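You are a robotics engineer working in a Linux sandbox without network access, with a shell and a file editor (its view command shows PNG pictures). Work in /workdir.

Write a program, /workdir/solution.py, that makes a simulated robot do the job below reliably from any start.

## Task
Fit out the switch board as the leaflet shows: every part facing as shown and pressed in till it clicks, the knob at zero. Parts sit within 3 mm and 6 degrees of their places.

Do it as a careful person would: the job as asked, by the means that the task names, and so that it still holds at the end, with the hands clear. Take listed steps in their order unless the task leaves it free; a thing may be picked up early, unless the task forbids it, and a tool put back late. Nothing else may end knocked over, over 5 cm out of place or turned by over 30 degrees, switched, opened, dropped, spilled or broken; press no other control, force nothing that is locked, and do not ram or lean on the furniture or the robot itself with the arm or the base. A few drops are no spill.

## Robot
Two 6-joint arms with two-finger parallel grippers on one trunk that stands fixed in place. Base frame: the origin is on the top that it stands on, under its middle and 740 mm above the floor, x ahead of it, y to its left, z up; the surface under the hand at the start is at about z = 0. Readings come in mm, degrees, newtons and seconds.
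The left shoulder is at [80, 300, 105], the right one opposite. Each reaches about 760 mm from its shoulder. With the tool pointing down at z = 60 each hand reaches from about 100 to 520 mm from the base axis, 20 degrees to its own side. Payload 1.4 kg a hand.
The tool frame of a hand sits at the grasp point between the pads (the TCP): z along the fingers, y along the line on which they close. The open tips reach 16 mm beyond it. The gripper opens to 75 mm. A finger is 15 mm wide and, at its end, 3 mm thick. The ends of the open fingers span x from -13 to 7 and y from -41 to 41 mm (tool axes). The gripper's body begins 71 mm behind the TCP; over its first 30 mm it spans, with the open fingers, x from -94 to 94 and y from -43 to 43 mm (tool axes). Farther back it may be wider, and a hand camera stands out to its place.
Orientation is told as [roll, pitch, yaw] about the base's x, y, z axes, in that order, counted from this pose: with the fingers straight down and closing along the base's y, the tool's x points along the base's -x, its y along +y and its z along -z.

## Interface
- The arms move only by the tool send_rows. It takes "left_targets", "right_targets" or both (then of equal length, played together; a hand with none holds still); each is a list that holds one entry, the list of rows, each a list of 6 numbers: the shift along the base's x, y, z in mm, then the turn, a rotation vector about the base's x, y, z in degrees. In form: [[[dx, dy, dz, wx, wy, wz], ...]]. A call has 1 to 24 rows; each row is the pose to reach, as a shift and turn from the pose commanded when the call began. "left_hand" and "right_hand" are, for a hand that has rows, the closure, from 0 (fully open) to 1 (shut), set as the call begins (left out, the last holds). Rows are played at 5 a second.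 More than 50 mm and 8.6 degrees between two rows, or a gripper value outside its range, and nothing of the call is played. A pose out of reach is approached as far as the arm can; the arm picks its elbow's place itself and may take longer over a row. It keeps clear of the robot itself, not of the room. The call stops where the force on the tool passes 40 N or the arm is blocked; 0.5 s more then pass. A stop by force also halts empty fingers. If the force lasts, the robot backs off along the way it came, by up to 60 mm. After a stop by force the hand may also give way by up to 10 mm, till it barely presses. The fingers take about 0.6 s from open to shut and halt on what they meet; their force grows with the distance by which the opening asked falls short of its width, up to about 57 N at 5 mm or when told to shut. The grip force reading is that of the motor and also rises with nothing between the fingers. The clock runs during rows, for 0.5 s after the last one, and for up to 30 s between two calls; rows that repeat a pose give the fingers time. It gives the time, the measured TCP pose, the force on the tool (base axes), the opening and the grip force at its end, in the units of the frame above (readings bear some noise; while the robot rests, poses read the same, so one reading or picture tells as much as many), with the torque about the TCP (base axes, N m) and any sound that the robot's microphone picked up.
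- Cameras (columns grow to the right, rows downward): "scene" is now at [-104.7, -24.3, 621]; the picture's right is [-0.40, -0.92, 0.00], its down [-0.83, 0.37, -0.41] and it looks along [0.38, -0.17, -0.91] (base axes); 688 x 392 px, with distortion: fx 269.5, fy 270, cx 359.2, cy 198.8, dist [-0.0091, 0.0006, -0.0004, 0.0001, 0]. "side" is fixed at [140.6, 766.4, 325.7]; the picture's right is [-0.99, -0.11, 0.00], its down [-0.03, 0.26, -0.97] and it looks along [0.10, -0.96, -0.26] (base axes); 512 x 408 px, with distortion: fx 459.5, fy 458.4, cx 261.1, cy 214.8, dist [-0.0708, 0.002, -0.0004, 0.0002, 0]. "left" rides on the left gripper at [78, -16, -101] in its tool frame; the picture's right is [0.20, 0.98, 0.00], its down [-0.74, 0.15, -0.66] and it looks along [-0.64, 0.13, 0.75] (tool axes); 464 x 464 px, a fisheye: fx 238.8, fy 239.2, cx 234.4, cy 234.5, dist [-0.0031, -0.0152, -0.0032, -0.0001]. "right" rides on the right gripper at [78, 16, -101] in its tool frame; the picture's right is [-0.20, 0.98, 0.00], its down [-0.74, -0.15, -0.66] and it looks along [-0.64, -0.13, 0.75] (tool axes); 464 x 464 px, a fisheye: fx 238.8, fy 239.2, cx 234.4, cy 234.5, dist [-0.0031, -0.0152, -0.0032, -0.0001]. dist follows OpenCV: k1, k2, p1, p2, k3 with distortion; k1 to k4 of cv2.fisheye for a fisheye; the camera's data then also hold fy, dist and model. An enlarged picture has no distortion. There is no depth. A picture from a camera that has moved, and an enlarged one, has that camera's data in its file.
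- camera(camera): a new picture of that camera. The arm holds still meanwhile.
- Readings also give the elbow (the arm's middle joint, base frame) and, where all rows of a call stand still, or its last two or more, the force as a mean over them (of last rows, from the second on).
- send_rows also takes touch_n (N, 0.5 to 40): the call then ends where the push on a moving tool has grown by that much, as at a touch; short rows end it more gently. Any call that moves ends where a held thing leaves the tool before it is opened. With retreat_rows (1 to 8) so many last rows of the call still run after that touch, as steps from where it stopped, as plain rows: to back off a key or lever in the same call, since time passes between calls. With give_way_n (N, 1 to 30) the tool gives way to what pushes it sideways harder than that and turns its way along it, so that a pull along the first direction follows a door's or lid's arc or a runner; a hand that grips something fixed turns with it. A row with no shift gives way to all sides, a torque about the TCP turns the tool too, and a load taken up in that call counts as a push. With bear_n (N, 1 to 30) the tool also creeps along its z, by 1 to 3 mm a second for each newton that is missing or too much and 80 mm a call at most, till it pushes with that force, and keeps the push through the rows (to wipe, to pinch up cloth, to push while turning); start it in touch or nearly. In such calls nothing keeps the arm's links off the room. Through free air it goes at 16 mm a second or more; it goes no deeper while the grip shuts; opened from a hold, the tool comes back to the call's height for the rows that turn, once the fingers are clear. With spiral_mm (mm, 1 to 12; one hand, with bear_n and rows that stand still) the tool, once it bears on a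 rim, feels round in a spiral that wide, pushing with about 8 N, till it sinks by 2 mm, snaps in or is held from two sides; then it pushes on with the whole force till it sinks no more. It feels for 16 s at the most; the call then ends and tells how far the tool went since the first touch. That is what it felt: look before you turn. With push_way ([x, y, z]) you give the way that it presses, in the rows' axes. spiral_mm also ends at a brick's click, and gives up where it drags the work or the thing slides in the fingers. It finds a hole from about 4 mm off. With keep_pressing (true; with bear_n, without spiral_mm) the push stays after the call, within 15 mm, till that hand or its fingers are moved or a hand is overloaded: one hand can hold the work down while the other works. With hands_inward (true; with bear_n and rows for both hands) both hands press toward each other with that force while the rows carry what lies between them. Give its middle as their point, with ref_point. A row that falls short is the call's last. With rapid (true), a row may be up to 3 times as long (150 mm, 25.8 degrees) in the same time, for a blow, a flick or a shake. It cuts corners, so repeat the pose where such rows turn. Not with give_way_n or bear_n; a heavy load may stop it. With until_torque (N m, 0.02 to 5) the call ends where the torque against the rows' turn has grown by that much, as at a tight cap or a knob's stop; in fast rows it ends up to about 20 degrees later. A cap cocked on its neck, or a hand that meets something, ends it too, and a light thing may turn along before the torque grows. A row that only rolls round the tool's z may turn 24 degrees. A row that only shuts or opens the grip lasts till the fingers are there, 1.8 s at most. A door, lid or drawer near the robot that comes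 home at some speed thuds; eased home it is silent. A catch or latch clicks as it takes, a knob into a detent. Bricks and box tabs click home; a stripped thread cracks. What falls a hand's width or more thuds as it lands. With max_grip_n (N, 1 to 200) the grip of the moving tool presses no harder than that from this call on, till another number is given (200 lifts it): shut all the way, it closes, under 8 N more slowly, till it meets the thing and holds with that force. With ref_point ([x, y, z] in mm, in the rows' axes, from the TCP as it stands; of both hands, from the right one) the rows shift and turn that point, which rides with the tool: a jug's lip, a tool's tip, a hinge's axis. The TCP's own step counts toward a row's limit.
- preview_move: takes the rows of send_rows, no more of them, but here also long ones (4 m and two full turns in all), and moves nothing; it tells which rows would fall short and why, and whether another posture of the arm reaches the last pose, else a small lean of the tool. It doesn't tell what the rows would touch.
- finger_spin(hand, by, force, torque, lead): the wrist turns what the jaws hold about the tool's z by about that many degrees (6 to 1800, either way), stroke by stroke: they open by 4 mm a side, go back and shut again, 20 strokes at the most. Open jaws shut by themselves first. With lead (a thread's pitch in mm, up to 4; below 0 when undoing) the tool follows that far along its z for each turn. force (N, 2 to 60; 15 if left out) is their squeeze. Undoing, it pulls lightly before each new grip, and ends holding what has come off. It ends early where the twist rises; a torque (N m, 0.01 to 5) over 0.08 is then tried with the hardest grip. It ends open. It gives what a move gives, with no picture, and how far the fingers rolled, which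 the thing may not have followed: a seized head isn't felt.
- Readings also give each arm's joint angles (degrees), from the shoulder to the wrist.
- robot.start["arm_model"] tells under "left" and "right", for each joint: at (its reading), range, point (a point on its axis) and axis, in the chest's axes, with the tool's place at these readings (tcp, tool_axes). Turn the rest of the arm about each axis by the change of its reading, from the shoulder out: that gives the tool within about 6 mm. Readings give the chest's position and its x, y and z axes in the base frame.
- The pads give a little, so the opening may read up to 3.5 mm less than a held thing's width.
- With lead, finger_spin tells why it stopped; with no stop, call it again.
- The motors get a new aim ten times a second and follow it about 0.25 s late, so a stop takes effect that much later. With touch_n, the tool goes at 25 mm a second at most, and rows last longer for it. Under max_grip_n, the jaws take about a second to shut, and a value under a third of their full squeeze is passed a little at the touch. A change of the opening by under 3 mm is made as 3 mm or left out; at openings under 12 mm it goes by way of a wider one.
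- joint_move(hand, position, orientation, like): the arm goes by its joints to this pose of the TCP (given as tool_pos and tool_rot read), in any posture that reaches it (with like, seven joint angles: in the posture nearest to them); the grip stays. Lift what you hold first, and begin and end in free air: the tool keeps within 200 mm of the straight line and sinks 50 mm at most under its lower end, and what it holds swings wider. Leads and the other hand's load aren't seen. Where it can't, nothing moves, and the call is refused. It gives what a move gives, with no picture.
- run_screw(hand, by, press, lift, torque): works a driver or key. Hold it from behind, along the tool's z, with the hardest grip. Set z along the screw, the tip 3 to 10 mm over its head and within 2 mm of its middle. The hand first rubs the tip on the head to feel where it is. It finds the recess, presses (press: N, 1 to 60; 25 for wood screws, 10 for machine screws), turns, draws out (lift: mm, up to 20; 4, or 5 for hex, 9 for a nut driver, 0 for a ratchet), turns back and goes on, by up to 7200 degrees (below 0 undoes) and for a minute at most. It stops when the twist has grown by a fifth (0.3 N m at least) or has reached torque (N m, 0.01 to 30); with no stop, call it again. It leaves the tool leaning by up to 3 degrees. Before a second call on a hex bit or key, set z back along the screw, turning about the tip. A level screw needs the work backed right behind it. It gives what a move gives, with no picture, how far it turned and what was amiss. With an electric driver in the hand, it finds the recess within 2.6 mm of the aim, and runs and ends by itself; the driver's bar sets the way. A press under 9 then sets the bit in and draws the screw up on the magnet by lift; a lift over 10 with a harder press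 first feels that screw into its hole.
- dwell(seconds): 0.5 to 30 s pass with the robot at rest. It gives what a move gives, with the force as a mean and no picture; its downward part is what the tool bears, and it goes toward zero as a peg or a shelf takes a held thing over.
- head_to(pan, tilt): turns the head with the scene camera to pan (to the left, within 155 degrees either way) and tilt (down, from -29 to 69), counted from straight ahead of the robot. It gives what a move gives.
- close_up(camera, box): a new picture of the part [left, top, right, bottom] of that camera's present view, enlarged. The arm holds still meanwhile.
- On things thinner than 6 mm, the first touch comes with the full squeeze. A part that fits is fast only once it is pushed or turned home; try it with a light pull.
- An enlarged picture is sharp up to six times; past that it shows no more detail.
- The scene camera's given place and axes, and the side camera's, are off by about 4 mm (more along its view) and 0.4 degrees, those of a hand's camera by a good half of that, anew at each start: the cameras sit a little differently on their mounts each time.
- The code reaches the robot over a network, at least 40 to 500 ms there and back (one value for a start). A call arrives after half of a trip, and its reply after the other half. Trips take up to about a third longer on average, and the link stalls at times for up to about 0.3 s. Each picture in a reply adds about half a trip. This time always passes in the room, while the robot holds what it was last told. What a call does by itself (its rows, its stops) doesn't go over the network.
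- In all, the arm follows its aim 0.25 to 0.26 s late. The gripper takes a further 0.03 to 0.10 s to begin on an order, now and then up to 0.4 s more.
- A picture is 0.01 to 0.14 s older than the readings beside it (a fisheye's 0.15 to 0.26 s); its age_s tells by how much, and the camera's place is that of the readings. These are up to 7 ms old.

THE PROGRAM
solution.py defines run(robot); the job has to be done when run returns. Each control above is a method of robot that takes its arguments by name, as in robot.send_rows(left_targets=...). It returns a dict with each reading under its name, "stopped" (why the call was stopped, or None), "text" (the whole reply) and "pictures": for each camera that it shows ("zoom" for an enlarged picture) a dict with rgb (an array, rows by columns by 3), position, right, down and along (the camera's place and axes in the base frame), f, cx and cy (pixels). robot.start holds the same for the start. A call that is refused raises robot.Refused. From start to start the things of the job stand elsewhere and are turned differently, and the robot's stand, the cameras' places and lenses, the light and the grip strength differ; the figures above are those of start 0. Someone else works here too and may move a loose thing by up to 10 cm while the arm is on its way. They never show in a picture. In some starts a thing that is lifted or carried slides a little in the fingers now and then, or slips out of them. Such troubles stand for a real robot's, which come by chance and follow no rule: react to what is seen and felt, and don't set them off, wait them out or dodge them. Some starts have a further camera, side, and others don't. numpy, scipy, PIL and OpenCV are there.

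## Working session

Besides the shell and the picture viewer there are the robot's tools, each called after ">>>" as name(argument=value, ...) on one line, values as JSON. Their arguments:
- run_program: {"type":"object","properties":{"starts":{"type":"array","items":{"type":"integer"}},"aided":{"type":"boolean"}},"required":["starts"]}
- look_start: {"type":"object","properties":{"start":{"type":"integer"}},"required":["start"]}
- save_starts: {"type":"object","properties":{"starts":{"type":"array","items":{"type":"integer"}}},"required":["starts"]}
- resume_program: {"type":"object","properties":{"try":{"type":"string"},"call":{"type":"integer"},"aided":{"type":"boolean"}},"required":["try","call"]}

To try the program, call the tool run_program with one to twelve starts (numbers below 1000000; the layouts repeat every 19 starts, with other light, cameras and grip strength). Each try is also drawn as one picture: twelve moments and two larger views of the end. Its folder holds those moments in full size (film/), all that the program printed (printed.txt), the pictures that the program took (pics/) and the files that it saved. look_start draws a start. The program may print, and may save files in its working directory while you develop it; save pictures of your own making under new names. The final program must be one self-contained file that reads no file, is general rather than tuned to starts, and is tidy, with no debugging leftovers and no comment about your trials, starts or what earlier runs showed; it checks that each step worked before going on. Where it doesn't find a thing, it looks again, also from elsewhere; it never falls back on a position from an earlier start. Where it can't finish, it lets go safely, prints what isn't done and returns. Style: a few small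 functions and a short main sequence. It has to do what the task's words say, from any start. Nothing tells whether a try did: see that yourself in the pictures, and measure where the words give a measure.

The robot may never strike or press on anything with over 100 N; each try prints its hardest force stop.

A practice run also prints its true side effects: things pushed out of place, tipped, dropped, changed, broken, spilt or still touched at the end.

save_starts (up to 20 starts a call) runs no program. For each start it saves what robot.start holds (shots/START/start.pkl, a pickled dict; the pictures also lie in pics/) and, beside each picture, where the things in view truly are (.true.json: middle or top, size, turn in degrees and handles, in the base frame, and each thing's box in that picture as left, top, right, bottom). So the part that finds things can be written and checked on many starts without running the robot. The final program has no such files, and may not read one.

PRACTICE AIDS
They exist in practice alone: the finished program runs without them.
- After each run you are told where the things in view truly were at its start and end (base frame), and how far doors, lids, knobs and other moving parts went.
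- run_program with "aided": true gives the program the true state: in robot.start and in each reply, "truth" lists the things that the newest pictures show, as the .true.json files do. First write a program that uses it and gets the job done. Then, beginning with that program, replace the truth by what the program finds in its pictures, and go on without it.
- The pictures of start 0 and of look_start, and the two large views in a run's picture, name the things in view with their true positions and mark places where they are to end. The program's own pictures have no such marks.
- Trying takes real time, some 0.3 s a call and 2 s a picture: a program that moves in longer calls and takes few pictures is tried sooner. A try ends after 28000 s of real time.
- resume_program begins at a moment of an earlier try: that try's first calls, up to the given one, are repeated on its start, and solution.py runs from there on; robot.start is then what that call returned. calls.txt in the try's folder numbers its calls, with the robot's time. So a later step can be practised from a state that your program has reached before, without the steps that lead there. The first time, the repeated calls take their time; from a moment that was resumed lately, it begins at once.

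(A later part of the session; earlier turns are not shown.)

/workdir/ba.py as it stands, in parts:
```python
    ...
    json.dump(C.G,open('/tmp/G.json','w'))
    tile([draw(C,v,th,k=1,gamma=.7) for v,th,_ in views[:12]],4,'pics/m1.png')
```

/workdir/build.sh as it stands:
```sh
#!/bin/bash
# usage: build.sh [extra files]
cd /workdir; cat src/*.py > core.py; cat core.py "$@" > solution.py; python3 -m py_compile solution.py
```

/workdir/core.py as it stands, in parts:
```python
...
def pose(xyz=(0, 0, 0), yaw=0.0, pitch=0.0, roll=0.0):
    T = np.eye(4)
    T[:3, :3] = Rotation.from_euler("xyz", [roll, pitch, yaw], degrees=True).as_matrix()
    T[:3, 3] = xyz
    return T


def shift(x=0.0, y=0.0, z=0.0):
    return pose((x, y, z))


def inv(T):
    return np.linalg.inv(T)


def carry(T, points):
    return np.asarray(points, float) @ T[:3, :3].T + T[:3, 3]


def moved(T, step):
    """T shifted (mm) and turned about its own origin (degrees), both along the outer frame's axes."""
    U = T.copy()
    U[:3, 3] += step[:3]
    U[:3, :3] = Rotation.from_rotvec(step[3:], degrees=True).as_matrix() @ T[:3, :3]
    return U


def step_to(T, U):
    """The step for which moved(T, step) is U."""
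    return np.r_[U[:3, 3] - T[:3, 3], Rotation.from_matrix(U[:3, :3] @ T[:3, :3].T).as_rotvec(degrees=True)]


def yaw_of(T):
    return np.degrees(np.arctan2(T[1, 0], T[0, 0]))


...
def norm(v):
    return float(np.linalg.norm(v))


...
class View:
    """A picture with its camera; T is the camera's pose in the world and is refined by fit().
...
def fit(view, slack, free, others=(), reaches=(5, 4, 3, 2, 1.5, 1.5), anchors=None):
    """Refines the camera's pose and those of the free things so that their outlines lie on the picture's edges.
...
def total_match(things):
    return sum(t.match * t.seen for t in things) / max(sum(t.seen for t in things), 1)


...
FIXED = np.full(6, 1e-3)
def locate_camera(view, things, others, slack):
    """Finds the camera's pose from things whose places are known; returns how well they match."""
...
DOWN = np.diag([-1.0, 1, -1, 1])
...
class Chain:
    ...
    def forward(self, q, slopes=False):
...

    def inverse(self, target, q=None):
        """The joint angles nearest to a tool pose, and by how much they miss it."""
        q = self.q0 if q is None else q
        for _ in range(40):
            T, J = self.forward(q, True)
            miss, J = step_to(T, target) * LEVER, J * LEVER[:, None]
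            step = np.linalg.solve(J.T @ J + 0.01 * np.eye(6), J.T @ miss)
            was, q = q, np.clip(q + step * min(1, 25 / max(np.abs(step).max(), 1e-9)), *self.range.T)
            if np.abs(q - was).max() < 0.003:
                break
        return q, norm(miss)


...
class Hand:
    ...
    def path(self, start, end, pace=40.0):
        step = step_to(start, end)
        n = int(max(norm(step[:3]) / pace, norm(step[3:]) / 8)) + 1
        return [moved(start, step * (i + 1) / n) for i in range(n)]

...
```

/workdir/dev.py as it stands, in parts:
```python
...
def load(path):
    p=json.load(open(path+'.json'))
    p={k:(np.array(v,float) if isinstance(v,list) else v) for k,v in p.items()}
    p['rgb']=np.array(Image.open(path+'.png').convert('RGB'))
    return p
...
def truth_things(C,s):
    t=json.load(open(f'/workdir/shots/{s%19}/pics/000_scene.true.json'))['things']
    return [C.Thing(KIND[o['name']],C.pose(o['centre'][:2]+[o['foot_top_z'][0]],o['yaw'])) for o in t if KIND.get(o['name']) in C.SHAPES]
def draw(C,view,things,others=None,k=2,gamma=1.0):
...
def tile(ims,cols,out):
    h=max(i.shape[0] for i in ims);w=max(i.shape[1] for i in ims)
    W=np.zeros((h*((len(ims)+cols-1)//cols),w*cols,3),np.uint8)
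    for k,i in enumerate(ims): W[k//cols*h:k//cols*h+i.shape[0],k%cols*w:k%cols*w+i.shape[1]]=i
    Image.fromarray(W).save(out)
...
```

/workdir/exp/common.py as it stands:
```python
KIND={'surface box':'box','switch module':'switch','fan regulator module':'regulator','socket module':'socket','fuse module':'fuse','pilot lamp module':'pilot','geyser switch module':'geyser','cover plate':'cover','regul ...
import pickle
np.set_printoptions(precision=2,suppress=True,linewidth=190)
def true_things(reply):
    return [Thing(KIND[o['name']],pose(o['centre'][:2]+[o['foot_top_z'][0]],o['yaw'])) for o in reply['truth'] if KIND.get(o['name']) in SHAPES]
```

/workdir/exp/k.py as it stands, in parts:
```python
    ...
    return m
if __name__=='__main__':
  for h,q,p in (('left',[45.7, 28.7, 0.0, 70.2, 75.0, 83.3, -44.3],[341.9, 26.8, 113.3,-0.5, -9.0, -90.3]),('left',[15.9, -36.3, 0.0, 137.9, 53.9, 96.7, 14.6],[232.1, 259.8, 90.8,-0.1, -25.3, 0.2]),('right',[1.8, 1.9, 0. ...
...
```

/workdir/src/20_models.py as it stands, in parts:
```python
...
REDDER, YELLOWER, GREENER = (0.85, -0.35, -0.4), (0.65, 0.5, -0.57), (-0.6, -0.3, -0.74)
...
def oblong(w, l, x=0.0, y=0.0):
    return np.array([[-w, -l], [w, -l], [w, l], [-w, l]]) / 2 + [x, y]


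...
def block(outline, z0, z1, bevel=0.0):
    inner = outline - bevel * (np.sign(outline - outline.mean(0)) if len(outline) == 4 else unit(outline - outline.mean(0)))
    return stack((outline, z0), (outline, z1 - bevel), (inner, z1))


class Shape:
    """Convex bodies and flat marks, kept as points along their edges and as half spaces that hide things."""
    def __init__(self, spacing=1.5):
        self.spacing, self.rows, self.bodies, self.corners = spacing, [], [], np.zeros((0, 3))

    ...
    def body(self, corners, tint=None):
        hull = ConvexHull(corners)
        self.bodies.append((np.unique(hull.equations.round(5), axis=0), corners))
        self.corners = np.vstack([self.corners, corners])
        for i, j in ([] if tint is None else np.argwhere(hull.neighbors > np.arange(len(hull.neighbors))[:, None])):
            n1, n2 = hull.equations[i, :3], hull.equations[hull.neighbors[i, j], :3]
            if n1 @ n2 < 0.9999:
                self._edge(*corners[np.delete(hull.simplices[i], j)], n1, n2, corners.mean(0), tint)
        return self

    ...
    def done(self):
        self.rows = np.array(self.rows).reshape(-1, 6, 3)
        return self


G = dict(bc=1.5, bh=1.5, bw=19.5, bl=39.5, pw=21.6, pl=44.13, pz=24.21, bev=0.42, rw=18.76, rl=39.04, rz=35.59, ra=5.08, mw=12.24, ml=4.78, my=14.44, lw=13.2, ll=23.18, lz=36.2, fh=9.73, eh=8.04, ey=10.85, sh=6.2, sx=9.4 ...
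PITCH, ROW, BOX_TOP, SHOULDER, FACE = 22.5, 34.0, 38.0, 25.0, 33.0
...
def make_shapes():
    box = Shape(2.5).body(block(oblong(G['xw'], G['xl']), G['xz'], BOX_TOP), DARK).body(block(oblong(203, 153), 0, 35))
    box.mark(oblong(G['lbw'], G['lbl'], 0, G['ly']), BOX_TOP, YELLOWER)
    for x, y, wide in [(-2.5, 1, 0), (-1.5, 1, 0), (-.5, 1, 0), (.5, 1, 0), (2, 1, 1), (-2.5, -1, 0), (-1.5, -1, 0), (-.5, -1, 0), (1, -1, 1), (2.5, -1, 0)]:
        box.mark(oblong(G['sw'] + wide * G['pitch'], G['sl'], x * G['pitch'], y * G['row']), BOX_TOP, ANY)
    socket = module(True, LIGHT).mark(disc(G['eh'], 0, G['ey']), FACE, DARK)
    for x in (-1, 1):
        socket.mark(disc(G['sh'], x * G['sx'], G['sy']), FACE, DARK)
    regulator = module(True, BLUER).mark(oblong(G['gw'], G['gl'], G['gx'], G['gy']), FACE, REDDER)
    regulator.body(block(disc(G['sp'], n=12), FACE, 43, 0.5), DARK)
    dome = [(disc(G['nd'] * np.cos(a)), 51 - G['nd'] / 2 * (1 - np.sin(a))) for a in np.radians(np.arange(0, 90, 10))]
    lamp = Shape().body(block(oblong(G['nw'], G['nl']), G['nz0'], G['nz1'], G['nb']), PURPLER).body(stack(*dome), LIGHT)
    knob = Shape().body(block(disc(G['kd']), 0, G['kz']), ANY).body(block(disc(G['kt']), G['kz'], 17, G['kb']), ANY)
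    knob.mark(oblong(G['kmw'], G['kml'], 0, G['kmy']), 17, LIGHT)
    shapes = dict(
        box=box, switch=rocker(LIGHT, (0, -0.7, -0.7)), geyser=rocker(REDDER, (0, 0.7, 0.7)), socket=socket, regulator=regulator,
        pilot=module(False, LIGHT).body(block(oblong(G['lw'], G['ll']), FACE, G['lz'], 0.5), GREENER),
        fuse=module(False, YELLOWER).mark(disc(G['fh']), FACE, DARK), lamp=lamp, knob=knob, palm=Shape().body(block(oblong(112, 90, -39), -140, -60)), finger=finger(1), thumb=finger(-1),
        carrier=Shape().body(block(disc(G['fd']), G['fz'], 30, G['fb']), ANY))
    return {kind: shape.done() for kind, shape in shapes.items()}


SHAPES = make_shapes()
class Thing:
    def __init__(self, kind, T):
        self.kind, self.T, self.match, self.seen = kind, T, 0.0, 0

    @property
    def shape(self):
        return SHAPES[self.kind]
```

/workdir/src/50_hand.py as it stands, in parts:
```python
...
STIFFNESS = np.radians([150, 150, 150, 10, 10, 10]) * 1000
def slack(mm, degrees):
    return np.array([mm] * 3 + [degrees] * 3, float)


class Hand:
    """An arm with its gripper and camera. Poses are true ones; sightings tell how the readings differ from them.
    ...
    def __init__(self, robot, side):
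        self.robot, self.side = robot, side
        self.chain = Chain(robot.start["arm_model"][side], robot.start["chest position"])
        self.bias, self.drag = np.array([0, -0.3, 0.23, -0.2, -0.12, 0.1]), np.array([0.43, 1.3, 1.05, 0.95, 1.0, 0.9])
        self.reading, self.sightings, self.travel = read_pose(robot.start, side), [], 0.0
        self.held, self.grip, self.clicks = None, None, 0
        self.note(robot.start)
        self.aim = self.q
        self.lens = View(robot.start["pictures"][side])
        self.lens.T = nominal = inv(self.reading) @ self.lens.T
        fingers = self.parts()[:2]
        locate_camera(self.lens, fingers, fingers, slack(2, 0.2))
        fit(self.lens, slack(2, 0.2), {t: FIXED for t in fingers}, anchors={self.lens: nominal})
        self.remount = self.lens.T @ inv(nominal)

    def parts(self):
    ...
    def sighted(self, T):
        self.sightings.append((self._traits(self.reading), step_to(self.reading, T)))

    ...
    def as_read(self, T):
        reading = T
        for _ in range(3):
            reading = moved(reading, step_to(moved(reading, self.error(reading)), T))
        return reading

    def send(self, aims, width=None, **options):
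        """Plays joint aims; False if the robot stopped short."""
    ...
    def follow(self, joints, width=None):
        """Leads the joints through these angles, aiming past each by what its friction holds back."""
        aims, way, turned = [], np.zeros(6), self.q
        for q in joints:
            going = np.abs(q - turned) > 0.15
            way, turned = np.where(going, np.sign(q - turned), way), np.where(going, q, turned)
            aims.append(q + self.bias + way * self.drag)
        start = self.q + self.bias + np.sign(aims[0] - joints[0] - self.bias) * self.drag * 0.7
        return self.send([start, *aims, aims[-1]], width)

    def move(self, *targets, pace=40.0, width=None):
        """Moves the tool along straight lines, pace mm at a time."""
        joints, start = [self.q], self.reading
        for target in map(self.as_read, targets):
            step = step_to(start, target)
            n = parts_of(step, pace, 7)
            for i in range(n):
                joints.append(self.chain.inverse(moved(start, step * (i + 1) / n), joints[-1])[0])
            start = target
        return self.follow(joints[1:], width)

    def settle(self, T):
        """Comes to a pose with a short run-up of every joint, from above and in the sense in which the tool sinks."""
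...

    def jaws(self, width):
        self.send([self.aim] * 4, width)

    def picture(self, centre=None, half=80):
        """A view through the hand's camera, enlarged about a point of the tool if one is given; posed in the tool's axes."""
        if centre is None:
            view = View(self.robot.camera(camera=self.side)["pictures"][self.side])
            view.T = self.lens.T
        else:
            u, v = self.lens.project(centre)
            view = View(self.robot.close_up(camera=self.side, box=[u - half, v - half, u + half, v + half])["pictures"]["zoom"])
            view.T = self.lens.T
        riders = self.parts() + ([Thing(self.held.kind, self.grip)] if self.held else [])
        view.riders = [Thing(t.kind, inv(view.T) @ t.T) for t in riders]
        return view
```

```bash
cd /workdir && python3 - <<'EOF'
s=open('src/50_hand.py').read()
s=s.replace("        self.remount = self.lens.T @ inv(nominal)\n","")
a=s.index("        aims, way, turned"); b=s.index("    def move(")
s=s[:a]+'''        joints = np.array([self.q, *joints])
        way = np.sign(np.gradient(joints, axis=0)) * (np.ptp(joints, axis=0) > 0.2)
        aims = joints + self.bias + way * self.drag
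        return self.send([*aims, aims[-1]], width)

'''+s[b:]
s=s.replace('''            view.T = self.lens.T
        else:''','''        else:''').replace('''["pictures"]["zoom"])
            view.T = self.lens.T''','''["pictures"]["zoom"])
        view.T = self.lens.T''')
s=s.replace('''    def jaws(self''','''    def push(self, T, point, newtons):
        """Aims so that this point of the tool, stopped at pose T, bears straight down with about that force."""
        q = self.chain.inverse(self.as_read(T), self.q)[0]
        force = np.array([0, 0, -newtons])
        J = self.chain.forward(q, True)[1]
        give = (np.degrees(J[:3].T @ force) + J[3:].T @ np.cross(T[:3, :3] @ point, force)) / STIFFNESS
        aim = q + self.bias + give + np.clip(give, -self.drag, self.drag)
        return self.send([self.aim + (aim - self.aim) * k for k in (0.25, 0.5, 0.75, 1, 1, 1)])

    def jaws(self''')
open('src/50_hand.py','w').write(s)
s=open('src/40_kin.py').read()
s=s.replace("def inverse(self, target, q=None):","def inverse(self, target, q=None, margin=3.0):").replace("), *self.range.T)","), self.range[:, 0] + margin, self.range[:, 1] - margin)")
open('src/40_kin.py','w').write(s)
s=open('src/10_geom.py').read()
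s=s.replace("def yaw_of(T):",'''def parts_of(step, mm, degrees):
    """Into how many parts a step is to be cut so that none is longer than this."""
    return int(max(norm(step[:3]) / mm, norm(step[3:]) / degrees)) + 1


def yaw_of(T):''')
open('src/10_geom.py','w').write(s)
s=open('src/20_models.py').read()
s=s.replace('''        self.rows = np.array(self.rows).reshape(-1, 6, 3)
        return self
''','''        """Drops the edges along which two bodies join."""
        rows = np.array(self.rows).reshape(-1, 6, 3)
        for a, b in ((2, 3), (3, 2)):
            for planes, _ in self.bodies:
                probes = rows[:, 0] + 0.3 * rows[:, a] - 0.1 * rows[:, b]
                rows = rows[np.any(probes @ planes[:, :3].T + planes[:, 3] > 0, 1) | (np.sum(rows[:, a] * rows[:, b], 1) < -0.999)]
        self.rows = rows
        return self

    def joined(self, other, T):
        """This shape with another fixed to it at pose T."""
        both, rows = Shape(), other.rows @ T[:3, :3].T
        rows[:, [0, 4]] += T[:3, 3]
        rows[:, 5] = other.rows[:, 5]
        both.rows = np.concatenate([self.rows, rows])
        both.bodies = self.bodies + [(planes @ inv(T), carry(T, corners)) for planes, corners in other.bodies]
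        return both
''').replace("self.spacing, self.rows, self.bodies, self.corners = spacing, [], [], np.zeros((0, 3))","self.spacing, self.rows, self.bodies = spacing, [], []").replace("        self.corners = np.vstack([self.corners, corners])\n","")
s=s.replace('''        self.kind, self.T, self.match, self.seen = kind, T, 0.0, 0

    @property
    def shape(self):
        return SHAPES[self.kind]
''','''        self.kind, self.T, self.match, self.seen, self.own = kind, T, 0.0, 0, None

    @property
    def shape(self):
        return self.own or SHAPES[self.kind]
''')
s=s.replace("    shapes = dict(",'''    cover, cw, cl = Shape(2.5), G['cw'], G['cl']
    for w, l, x, y in [(220, 2 * ROW - cl, 0, 0)] + [p for k in (-1, 1) for p in [
            (220, 85 - ROW - cl / 2, 0, k * (85 + ROW + cl / 2) / 2), (110 - cw / 2, cl, k * (55 + cw / 4), ROW), (110 - cw / 2, cl, k * (55 + cw / 4), -ROW)]]:
        cover.body(block(oblong(w, l, x, y), 0, 8), YELLOWER)
    shapes = dict(cover=cover,''')
open('src/20_models.py','w').write(s)
EOF
cat > src/60_job.py <<'EOF'
# ---------------------------------------------------------------- seeing with a hand

ON_THE_TABLE = np.array([1.0, 1.0, 0.2, 0.1, 0.1, 1.5])
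PAD, TIP = np.array([-2.5, 0, 10]), np.array([2.0, 0, 16])


def look(hand, things):
    """Finds the hand's true pose, and refines those of the things, from a picture."""
    view = hand.picture()
    view.T = guess = hand.T @ view.T
    room = slack(5, 2) if hand.sightings else slack(8, 3)
    match = locate_camera(view, things, things, room)
    fit(view, room, {t: ON_THE_TABLE for t in things}, anchors={view: guess})
    if match > 0.3:
        hand.sighted(view.T @ inv(hand.lens.T))
    return view


def squared(grip):
    """A held part's pose in the tool as flat pads leave it: midway between them and square to them."""
    across = grip[:3, np.argmax(np.abs(grip[1, :3]))]
    square = moved(grip, np.r_[0, 0, 0, np.degrees(np.cross(across * np.sign(across[1]), [0, 1, 0]))])
    square[1, 3] = 0
    return square


def examine(hand, things):
    """Finds from a close view how the held part sits in the fingers, and refines the hand's pose."""
    view = hand.picture(carry(hand.grip, [0, 0, 15]))
    riders, part = view.riders, Thing(hand.held.kind, hand.grip)
    around = [Thing(t.kind, inv(hand.T) @ t.T) for t in things]
    view.riders = riders[:-1]
    locate_camera(view, [part], around, slack(3, 1))
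    part.T, view.T = hand.lens.T @ inv(view.T) @ part.T, hand.lens.T
    fit(view, FIXED, {part: np.array([4, 0.7, 4, 1, 5, 1])}, around, (6, 5, 4, 3, 2, 2), {part: squared(part.T)})
    hand.grip = part.T
    view.riders[3:] = [Thing(part.kind, inv(view.T) @ part.T)]
    view.T = hand.T @ view.T
    fit(view, slack(0.5, 0.2), {t: FIXED for t in things}, reaches=(4, 3, 2, 2))
    hand.sighted(view.T @ inv(hand.lens.T))
    return view, part


def tool_at(T, point, turn, tilt):
    """The tool's pose with a point of its own at the origin of T, leaning by tilt toward its camera."""
    return T @ pose((0, 0, 0), turn, -tilt) @ DOWN @ shift(*-point)


EOF
cat > exp/trace.py <<'EOF'
SHOTS=[]; LOG=[]
_look,_examine=look,examine
def look(hand,things,*a,**k):
    T0=hand.T; v=_look(hand,things,*a,**k)
    print('  look',round(total_match(things),2),step_to(T0,hand.T))
    SHOTS.append(('look',v.data,v.T,[(t.kind,t.T,t.own and t.own.__dict__) for t in things],[(t.kind,t.T) for t in v.riders],None)); return v
def examine(hand,things,*a,**k):
    T0,g0=hand.T,hand.grip; v,p=_examine(hand,things,*a,**k)
    print('  examine',round(p.match,2),step_to(g0,hand.grip),'cam',step_to(T0,hand.T),'sq',step_to(squared(hand.grip),hand.grip)[[1,3,5]])
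    SHOTS.append(('exam',v.data,v.T,[(t.kind,t.T,t.own and t.own.__dict__) for t in things],[(t.kind,t.T) for t in v.riders[:3]],(p.kind,v.T@inv(hand.lens.T)@p.T))); return v,p
_note=Hand.note
def note(self,r):
    _note(self,r)
    for l in r.get('text','').split('\n'):
        if l and not l.startswith(('left_','right_','t:','chest','head pan','left joints','right joints')): print('   >>',l)
Hand.note=note
EOF
cat > show.py <<'EOF'
import sys; sys.path.insert(0,'/workdir')
from dev import *
import core as C, pickle
def thing(a):
    t=C.Thing(a[0],a[1])
    if len(a)>2 and a[2]: t.own=C.Shape(); t.own.__dict__=a[2]
    return t
def shot(s):
    tag,p,T,th,rid,held=s[:6]; v=C.View(p); v.T=T; v.riders=[thing(a) for a in rid]
    return v,[thing(a) for a in th]+([thing(held)] if held else [])
if __name__=='__main__':
    S=pickle.load(open(sys.argv[1]+'/shots.pkl','rb'))
    idx=eval(sys.argv[2]) if len(sys.argv)>2 else range(len(S))
    k=float(sys.argv[3]) if len(sys.argv)>3 else 1
    ims=[]
    for i in idx:
        if i>=len(S): break
        v,th=shot(S[i]); im=draw(C,v,th if len(sys.argv)<5 else [],k=k,gamma=.7); cv2.putText(im,f'{i} {S[i][0]}',(3,14),0,.5,(255,255,0)); ims.append(im)
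    tile(ims,max(1,min(len(ims),int(1900//ims[0].shape[1]))),'pics/m1.png')
EOF
cat > exp/e5.py <<'EOF'
def run(robot):
    th=true_things(robot.start); box=[t for t in th if t.kind=='box'][0]
    h,R=Hand(robot,'left'),Hand(robot,'right')
    R.move(pose((250,-450,150),-20)@DOWN)
    sw=[t for t in th if t.kind=='switch'][::-1]
    try:
      for k,(t,(x,y)) in enumerate(zip(sw,[(-2.5,1),(-1.5,1),(-.5,1)])):
        tilt=14
        G_=lambda: tool_at(t.T@shift(z=28.6),PAD,0,tilt)
        h.move(shift(z=60)@G_(),width=62); look(h,th)
        for i in range(3):
            h.settle(shift(z=24)@G_()); look(h,th); e=step_to(h.T,shift(z=24)@G_()); print('hover',e,t.match)
            if norm(e[:2])<2: break
        if t.match<.4: print('moved'); continue
        h.move(G_(),pace=6); print('down',step_to(h.T,G_())); look(h,th)
        grip=inv(h.T)@t.T; h.jaws(0); print('width',h.width,step_to(h.T,G_()))
        th.remove(t); h.held,h.grip=t,squared(grip)
        h.move(shift(z=65)@G_()); examine(h,th)
        P=lambda z: box.T@shift(x*PITCH,y*ROW,BOX_TOP+z)
        h.move(P(32)@inv(h.grip)); look(h,th); examine(h,th)
        z=4 if k==0 else 17
        for i in range(5):
            h.settle(P(z)@inv(h.grip)); print(' pre',step_to(h.T@h.grip,P(z))); look(h,th); examine(h,th); e=step_to(h.T@h.grip,P(z)); print('over',e,h.bias,h.drag)
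            if norm(e[:2])<.9: break
        h.move(P(-14)@inv(h.grip),pace=4); print('in',step_to(h.T@h.grip,P(-14)),h.force); look(h,th); examine(h,th); e=step_to(h.T@h.grip,P(-14)); print('in',e)
        if e[2]<-8:
            h.send([h.aim]*2,bear_n=10,spiral_mm=4,push_way=[0,0,-1]); look(h,th); examine(h,th); e=step_to(h.T@h.grip,P(-14)); print('in',e)
        h.jaws(54); t.T=P(-21); h.held=None; th.append(t)
        h.move(shift(z=40)@h.T,pace=12); h.jaws(0); v=look(h,th)
        fit(v,FIXED,{t:np.array([.3,.3,5,.5,.5,.5])},th); print('rest',step_to(P(-24.2),t.T),t.match)
        C_=lambda: tool_at(P(-22+35.6),TIP,0,tilt)
        h.settle(shift(z=8)@C_()); look(h,th); print('above',step_to(h.T,C_()))
        h.move(shift(z=-2)@C_(),pace=4); print('touch',step_to(h.T,C_()),h.force); c0=h.clicks
        for n in (5,10,15,20,25,30,35):
            ok=h.push(C_(),TIP,n); print('push',n,step_to(h.T,C_()),h.force,h.aim-h.q); LOG.append((n,h.aim,h.q,h.force))
            if not ok: break
        h.move(shift(z=40)@C_(),pace=15); v=look(h,th)
        fit(v,FIXED,{t:np.array([.3,.3,5,.5,.5,.5])},th); print('seated',step_to(P(-24.2),t.T),t.match)
        th.remove(t); box.own=box.shape.joined(t.shape,inv(box.T)@P(-24.2))
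    finally:
        pickle.dump(SHOTS,open('shots.pkl','wb')); pickle.dump((LOG,h.chain.__dict__),open('log.pkl','wb'))
EOF
./build.sh exp/common.py exp/trace.py exp/e5.py; python3 -c "
import core as C
for k,s in C.SHAPES.items(): print(k,len(s.rows),end='; ')"
```

```text
cover 1204; box 1136; switch 668; geyser 668; socket 712; regulator 768; pilot 588; fuse 514; lamp 842; knob 472; palm 0; finger 229; thumb 229; carrier 336; 
```

>>> run_program(starts=[26], aided=true)

```text
start 26: the program ran to its end; ended at 167 s after 99 calls; force stops 0; side effects: none; picture: runs/013_start26/film.png
truly, at the start (base frame, mm): surface box middle [340.0, -20.0, 19.0], turned -90.0 degrees; switch module middle [440.0, 333.0, 23.0], turned -90.0 degrees; switch module middle [440.0, 289.0, 23.0], turned -90.0 degrees; switch module middle [440.0, 245.0, 23.0], turned -90.0 degrees; switch module middle [440.0, 201.0, 23.0], turned -90.0 degrees; switch module middle [440.0, 157.0, 23.0], turned -90.0 degrees; fan regulator module middle [360.0, 201.0, 26.0], turned -90.0 degrees; socket module middle [360.0, 325.0, 21.0], turned -90.0 degrees; fuse module middle [280.0, 291.0, 21.0], turned -90.0 degrees; pilot lamp module middle [280.0, 335.0, 22.0], turned -90.0 degrees; geyser switch module middle [360.0, 263.0, 23.0], turned -90.0 degrees; cover plate middle [347.0, -334.0, 28.0], turned -91.0 degrees; regulator knob middle [465.0, -335.0, 13.0], turned -91.0 degrees; fuse carrier middle [280.0, 245.0, 21.0], turned -90.0 degrees; night lamp middle [280.0, 175.0, 32.0], turned -90.0 degrees; module tray middle [360.0, 245.0, 11.0], turned -90.0 degrees
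truly, at the end (base frame, mm): surface box middle [340.0, -20.0, 19.0], turned -90.0 degrees; switch module middle [440.0, 333.0, 23.0], turned -90.0 degrees; switch module middle [440.0, 289.0, 23.0], turned -90.0 degrees; switch module middle [452.0, 173.0, 23.0], turned -94.0 degrees; switch module middle [374.0, 14.0, 33.0], turned -90.0 degrees; switch module middle [374.0, 37.0, 34.0], turned -90.0 degrees; fan regulator module middle [360.0, 201.0, 26.0], turned -90.0 degrees; socket module middle [360.0, 325.0, 21.0], turned -90.0 degrees; fuse module middle [280.0, 291.0, 21.0], turned -90.0 degrees; pilot lamp module middle [280.0, 335.0, 22.0], turned -90.0 degrees; geyser switch module middle [360.0, 263.0, 23.0], turned -90.0 degrees; cover plate middle [347.0, -334.0, 28.0], turned -91.0 degrees; regulator knob middle [465.0, -335.0, 13.0], turned -91.0 degrees; fuse carrier middle [280.0, 245.0, 21.0], turned -90.0 degrees; night lamp middle [280.0, 175.0, 32.0], turned -90.0 degrees; module tray middle [360.0, 245.0, 11.0], turned -90.0 degrees
e 0.73 [ 0.08  0.03 -0.18 -0.25 -0.06 -0.21] cam [-0.07  0.01 -0.12  0.06 -0.02 -0.04] sq [ 0.73 -0.37 -0.14]
over [-0.12 -1.13  3.44 -0.1  -0.46 -0.25] [-0.1  -0.36  0.1  -0.16 -0.15 -0.16] [0.39 1.48 0.99 0.93 0.99 0.79]
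 pre [ 0.68 -0.54  1.07 -0.4  -0.09  0.26]
  look 0.69 [ 0.07  0.36 -0.01 -0.12 -0.04  0.06]
  examine 0.71 [ 0.01 -0.02 -0.01  0.05  0.    0.04] cam [-0.16  0.1  -0.09  0.08 -0.   -0.02] sq [ 0.72 -0.32 -0.1 ]
over [ 0.75 -0.98  1.16 -0.35 -0.08  0.3 ] [-0.14 -0.43  0.13 -0.24 -0.22 -0.09] [0.37 1.51 1.01 0.97 0.96 0.82]
 pre [ 0.06  0.12 -0.07 -0.07  0.13  0.04]
  look 0.7 [ 0.04 -0.11  0.16 -0.02  0.02  0.05]
  examine 0.71 [ 0.05 -0.04 -0.04  0.07  0.05  0.05] cam [-0.18  0.11 -0.1   0.09  0.01 -0.01] sq [ 0.67 -0.24 -0.05]
over [ 0.16 -0.   -0.15 -0.18  0.04  0.14] [-0.17 -0.41  0.1  -0.22 -0.27 -0.1 ] [0.36 1.51 1.   0.96 0.93 0.81]
in [-0.41 -0.6  -0.32 -0.03 -0.07 -0.19] [-0.1  0.8  1.8]
  look 0.62 [ 0.13 -1.49  2.09 -0.05 -0.25 -0.02]
  examine 0.7 [-0.62  0.04  0.46  0.15 -0.59  0.13] cam [-0.18  0.22 -0.16  0.1   0.06 -0.02] sq [ 0.71 -0.09  0.08]
in [-0.53  1.41 -1.95  0.51  0.01  0.03]
  look 0.77 [-0.05 -0.84 -0.34  0.1   0.18  0.02]
rest [-0.13  0.45  3.22 -0.02 -0.03 -0.02] 0.7389140270843472
  look 0.71 [ 1.16  1.1   0.11 -0.12 -0.01 -0.04]
above [-1.07 -2.93 -7.86  0.19 -0.21 -0.37]
touch [-1.01 -1.28 -1.52 -0.01  0.38 -0.09] [ 2.1 -0.6  3.8]
push 5 [-0.77 -2.35 -1.19 -0.    0.1  -0.22] [-0.8  1.2  3.1] [ 0.18  1.54  0.84  1.48 -0.07  0.1 ]
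push 10 [ 0.84 -2.57 -0.09 -0.2  -0.19 -0.04] [-0.1  2.2  7.2] [0.08 3.   1.66 2.29 0.18 0.26]
push 15 [ 1.55 -3.    0.83 -0.5  -0.29 -0.  ] [-0.1 -0.2  9.8] [-0.01  3.68  2.15  3.03  0.2   0.32]
push 20 [ 1.87 -3.8   1.75 -0.7  -0.48 -0.05] [-1.2  1.  12. ] [0.03 4.36 2.66 3.77 0.37 0.42]
push 25 [ 1.99 -4.2   2.31 -0.79 -0.58 -0.02] [-0.1  1.9 13.1] [0.06 5.08 3.18 4.58 0.56 0.57]
   >> heard: snap
push 30 [ 1.8  -4.    3.4  -0.79 -0.67  0.  ] [-1.   0.8 16.9] [0.08 5.7  3.72 5.53 0.82 0.7 ]
push 35 [ 2.7  -4.23  4.34 -0.99 -0.77  0.04] [ 0.5 -0.2 19. ] [-0.02  6.45  4.11  6.4   0.91  0.74]
  look 0.79 [ 0.78 -0.17  0.18  0.08  0.04  0.14]
seated [-0.05  1.42  3.13 -0.03  0.08  0.37] 0.736322048503029
  look 0.68 [ 0.08 -0.12  0.45 -0.49 -0.4   0.31]
  look 0.61 [-0.18 -0.47  0.69 -0.26 -0.07 -0.02]
hover [-1.11  2.38  1.34  0.12  0.34 -1.93] 0.19497662293842488
  look 0.63 [-0.08 -0.03 -0.03  0.11 -0.05  0.1 ]
hover [ 0.03 -0.15 -0.57  0.06 -0.04  0.01] 0.18905107093415438
moved
```

```bash
cd /workdir && head -62 runs/013_start26/printed.txt | cut -c1-150; python3 show.py runs/013_start26 "[3,5,7,8,9,10,11,12,13,14,15,16]"
```

```text
  look 0.68 [ 3.65  7.12  4.9   0.72  0.37 -0.38]
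  look 0.7 [-0.54  0.17  0.53 -0.25 -0.21 -0.21]
hover [ 1.46  1.41  0.23  0.26  0.19 -0.58] 0.6260368427089685
  look 0.71 [-0.12 -0.31  0.25 -0.12 -0.1  -0.01]
hover [ 0.46 -0.54 -0.65 -0.19  0.06 -0.08] 0.626183494706083
down [ 0.56 -0.83  0.07  0.05  0.2  -0.19]
  look 0.72 [-0.14 -0.53  0.46  0.39  0.01 -0.13]
width 43.5 [ 0.63  0.15 -0.05 -0.34  0.19 -0.04]
  examine 0.66 [-1.02  0.64  0.49 -0.05 -0.48 -0.29] cam [-0.32 -0.28 -1.14  0.33 -0.15 -0.19] sq [ 0.64 -0.05 -0.29]
  look 0.86 [-1.84  3.39 -1.06  0.51 -0.16 -0.12]
  examine 0.71 [ 0.1   0.   -0.28 -0.22 -0.06 -0.16] cam [-0.15  0.21 -0.17  0.16 -0.05  0.13] sq [ 0.64 -0.27 -0.46]
 pre [-0.44 -0.87  0.99  0.03  0.14  0.  ]
  look 0.79 [ 1.59  2.15 -0.11 -0.06  0.14  0.34]
  examine 0.74 [ 1.51 -0.64 -1.31  0.36  1.34  0.06] cam [-0.14 -0.24 -0.3   0.13 -0.13  0.01] sq [-0.01  0.08 -0.4 ]
over [-1.37 -4.66  0.49 -1.37 -0.21 -0.16] [-0.07 -0.19 -0.04 -0.02 -0.26 -0.05] [0.4  1.35 0.94 0.87 0.94 0.84]
 pre [ 1.46 -0.43  0.94  0.03 -0.5  -0.15]
  look 0.8 [ 0.4   0.4  -0.01 -0.1   0.05 -0.08]
  examine 0.69 [-1.36  0.69  1.16 -0.45 -1.16 -0.17] cam [-0.   -0.28 -0.35  0.22 -0.26 -0.05] sq [ 0.68 -0.36 -0.57]
over [ 0.28  1.05  2.1   1.08  0.1  -0.35] [-0.04 -0.22 -0.07 -0.08 -0.15 -0.09] [0.41 1.33 0.92 0.9  0.99 0.82]
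 pre [ 0.89 -0.2   0.25 -0.21 -0.04  0.02]
  look 0.79 [ 0.21  0.4   0.56 -0.18  0.22  0.08]
  examine 0.71 [-0.07 -0.    0.09  0.02 -0.08  0.02] cam [-0.14 -0.09 -0.23  0.09 -0.09 -0.01] sq [ 0.68 -0.34 -0.55]
over [ 0.83 -0.37 -0.01 -0.04 -0.19  0.02] [-0.08 -0.22 -0.08 -0.12 -0.2  -0.12] [0.4  1.33 0.92 0.91 0.96 0.81]
 pre [-0.79 -2.39 -1.63  0.18 -0.02  0.07]
  look 0.8 [ 0.1   0.2   0.13 -0.12  0.08  0.03]
  examine 0.72 [-0.04  0.03 -0.01 -0.06 -0.09 -0.03] cam [-0.17 -0.19 -0.27  0.07 -0.11 -0.01] sq [ 0.72 -0.39 -0.59]
over [-0.81 -2.35 -1.51  0.32  0.07  0.02] [ 0.07 -0.1  -0.14 -0.17 -0.13  0.04] [0.46 1.39 0.89 0.94 1.   0.87]
 pre [ 1.14  1.53  0.42 -0.02 -0.1  -0.12]
  look 0.8 [ 0.15  0.3   0.2  -0.13  0.08  0.05]
  examine 0.7 [ 1.17 -0.53 -0.99  0.3   1.05  0.15] cam [-0.27  0.03 -0.21  0.11 -0.05 -0.01] sq [ 0.19 -0.11 -0.44]
over [ 1.79 -0.17 -0.28 -1.05 -0.38  0.06] [-0.02 -0.14 -0.12 -0.17 -0.13 -0.09] [0.42 1.37 0.9  0.94 1.   0.82]
in [ -2.29   0.28 -15.57   0.92   1.34   0.  ] [ 3.5 -2.9  7.2]
  look 0.8 [-1.65 -1.06 -0.24  0.11  0.21 -0.35]
  examine 0.73 [ 0.3  -0.14 -0.28  0.01  0.29 -0.15] cam [-0.32 -0.04 -0.13  0.08 -0.04 -0.02] sq [ 0.05 -0.1  -0.58]
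in [  0.15   0.95 -15.38   0.46   1.13   0.06]
   >> the left tool went since the first touch: [0.2, 0.0, -0.3]
  look 0.76 [ 0.82  0.9  -0.21 -0.28  0.23  0.38]
  examine 0.66 [-1.57  0.69  1.42 -0.3  -1.3  -0.02] cam [-0.39 -0.14 -0.17  0.13 -0.15 -0.  ] sq [ 0.73 -0.38 -0.61]
in [ -1.92   5.76 -14.8    5.8    3.28   0.53]
  look 0.75 [ 0.29  0.78  0.29  0.1  -0.15  0.36]
rest [-0.67 -0.87  3.25 -0.06  0.24  2.94] 0.36938042271282334
  look 0.68 [ 1.68  0.83  0.19 -0.    0.06  0.02]
above [-2.25  1.23 -9.15  0.3   0.15 -0.03]
touch [-2.35  1.26 -6.86  0.67  0.64 -0.03] [ 5.1 -3.1  8.5]
push 5 [-1.53  1.48 -6.06  0.66  0.64  0.08] [ 3.  -0.9  7.9] [-0.02  1.9   1.59  1.39  0.17  0.05]
push 10 [-1.1   0.9  -4.72  0.57  0.45  0.04] [ 1.  -1.8 11.1] [0.02 3.19 2.34 2.36 0.41 0.14]
push 15 [-0.49  0.2  -4.31  0.37  0.26 -0.01] [-0.3 -0.5 11.8] [0.02 3.88 2.89 2.98 0.56 0.21]
push 20 [ 0.4   0.68 -3.94  0.27  0.16  0.12] [ 0.9 -1.5 16.1] [-0.12  4.57  3.44  3.73  0.73  0.3 ]
push 25 [ 0.42 -0.   -3.29  0.18  0.06  0.15] [ 0.7 -1.7 18.1] [-0.05  5.28  3.9   4.53  0.93  0.49]
push 30 [ 0.73  0.   -2.5   0.18 -0.04  0.18] [-0.9 -0.9 19.3] [-0.05  6.    4.31  5.45  1.18  0.6 ]
push 35 [ 2.08 -1.37 -0.65 -0.11 -0.43  0.2 ] [ 0.6 -1.7 22.8] [-0.01  6.68  4.56  6.16  1.4   0.75]
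  look 0.74 [-0.25 -1.07  0.02  0.07 -0.14 -0.07]
seated [-1.17  0.03  3.17 -0.07  0.34  3.72] 0.3697483025525414
  look 0.67 [ 0.7  -1.25  0.38 -0.23  0.2  -0.1 ]
  look 0.67 [-0.08  0.21  0.5  -0.24 -0.1   0.02]
hover [ 0.27 -0.56  0.27  0.14  0.28 -0.13] 0.6425220032895157
down [ 0.24 -0.9  -0.7   0.22  0.01 -0.12]
  look 0.69 [ 0.2  -0.7   0.23  0.2  -0.12  0.01]
width 43.5 [-0.09 -0.23 -0.81  0.04  0.14 -0.19]
  examine 0.65 [-1.    0.9   0.73 -0.56 -0.25 -0.29] cam [-0.33  0.11 -0.48  0.12  0.02 -0.13] sq [ 0.9  -0.56 -0.29]
  look 0.69 [-0.08 -1.37 -0.33  0.17 -0.2  -0.44]
  examine 0.7 [ 0.   -0.19 -0.12  0.43 -0.08  0.36] cam [-0.25 -0.56 -0.13  0.27  0.13  0.13] sq [ 0.71 -0.12  0.07]
```

View /workdir/pics/m1.png

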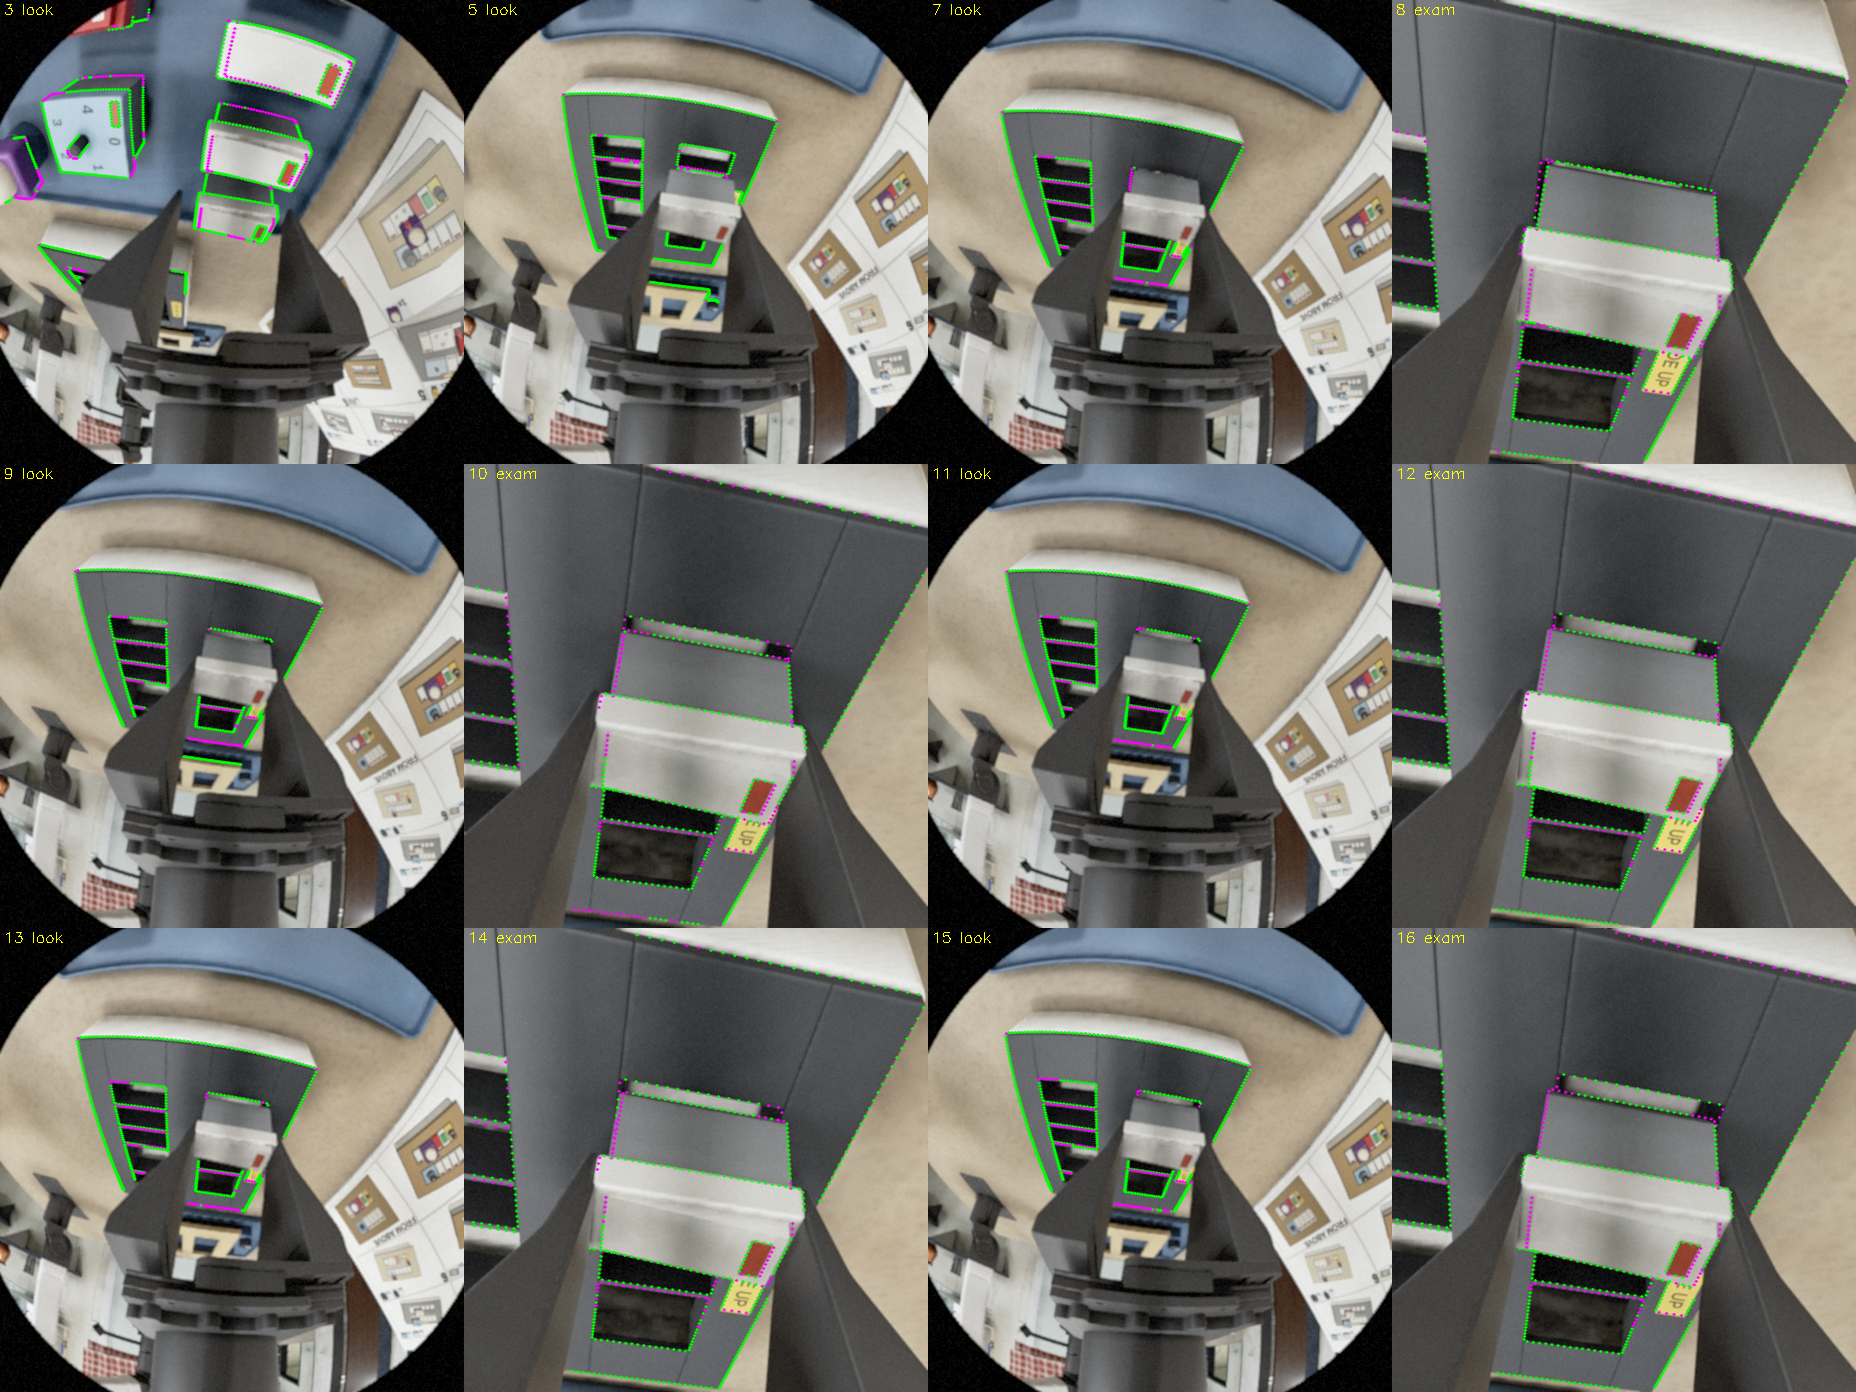

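```bash
cd /workdir && python3 - <<'EOF'
import sys; sys.path.insert(0,'/workdir')
from dev import *
import pickle
S=pickle.load(open('runs/013_start26/shots.pkl','rb'))
def crop(im,x0,y0,x1,y1,k,g=.7): return cv2.resize((255*(np.asarray(im)[y0:y1,x0:x1]/255.)**g).astype(np.uint8),None,fx=k,fy=k,interpolation=cv2.INTER_CUBIC)
a=load('runs/008_start7/pics/051_zoom')['rgb']; b=load('runs/008_start7/pics/055_zoom')['rgb']
tile([crop(S[4][1]['rgb'],100,130,370,400,3.4),crop(S[6][1]['rgb'],100,130,370,400,3.4),crop(a,0,60,270,330,3.4),crop(b,0,0,230,230,4)],2,'pics/m1.png')
EOF
```

```text
(no output)
```

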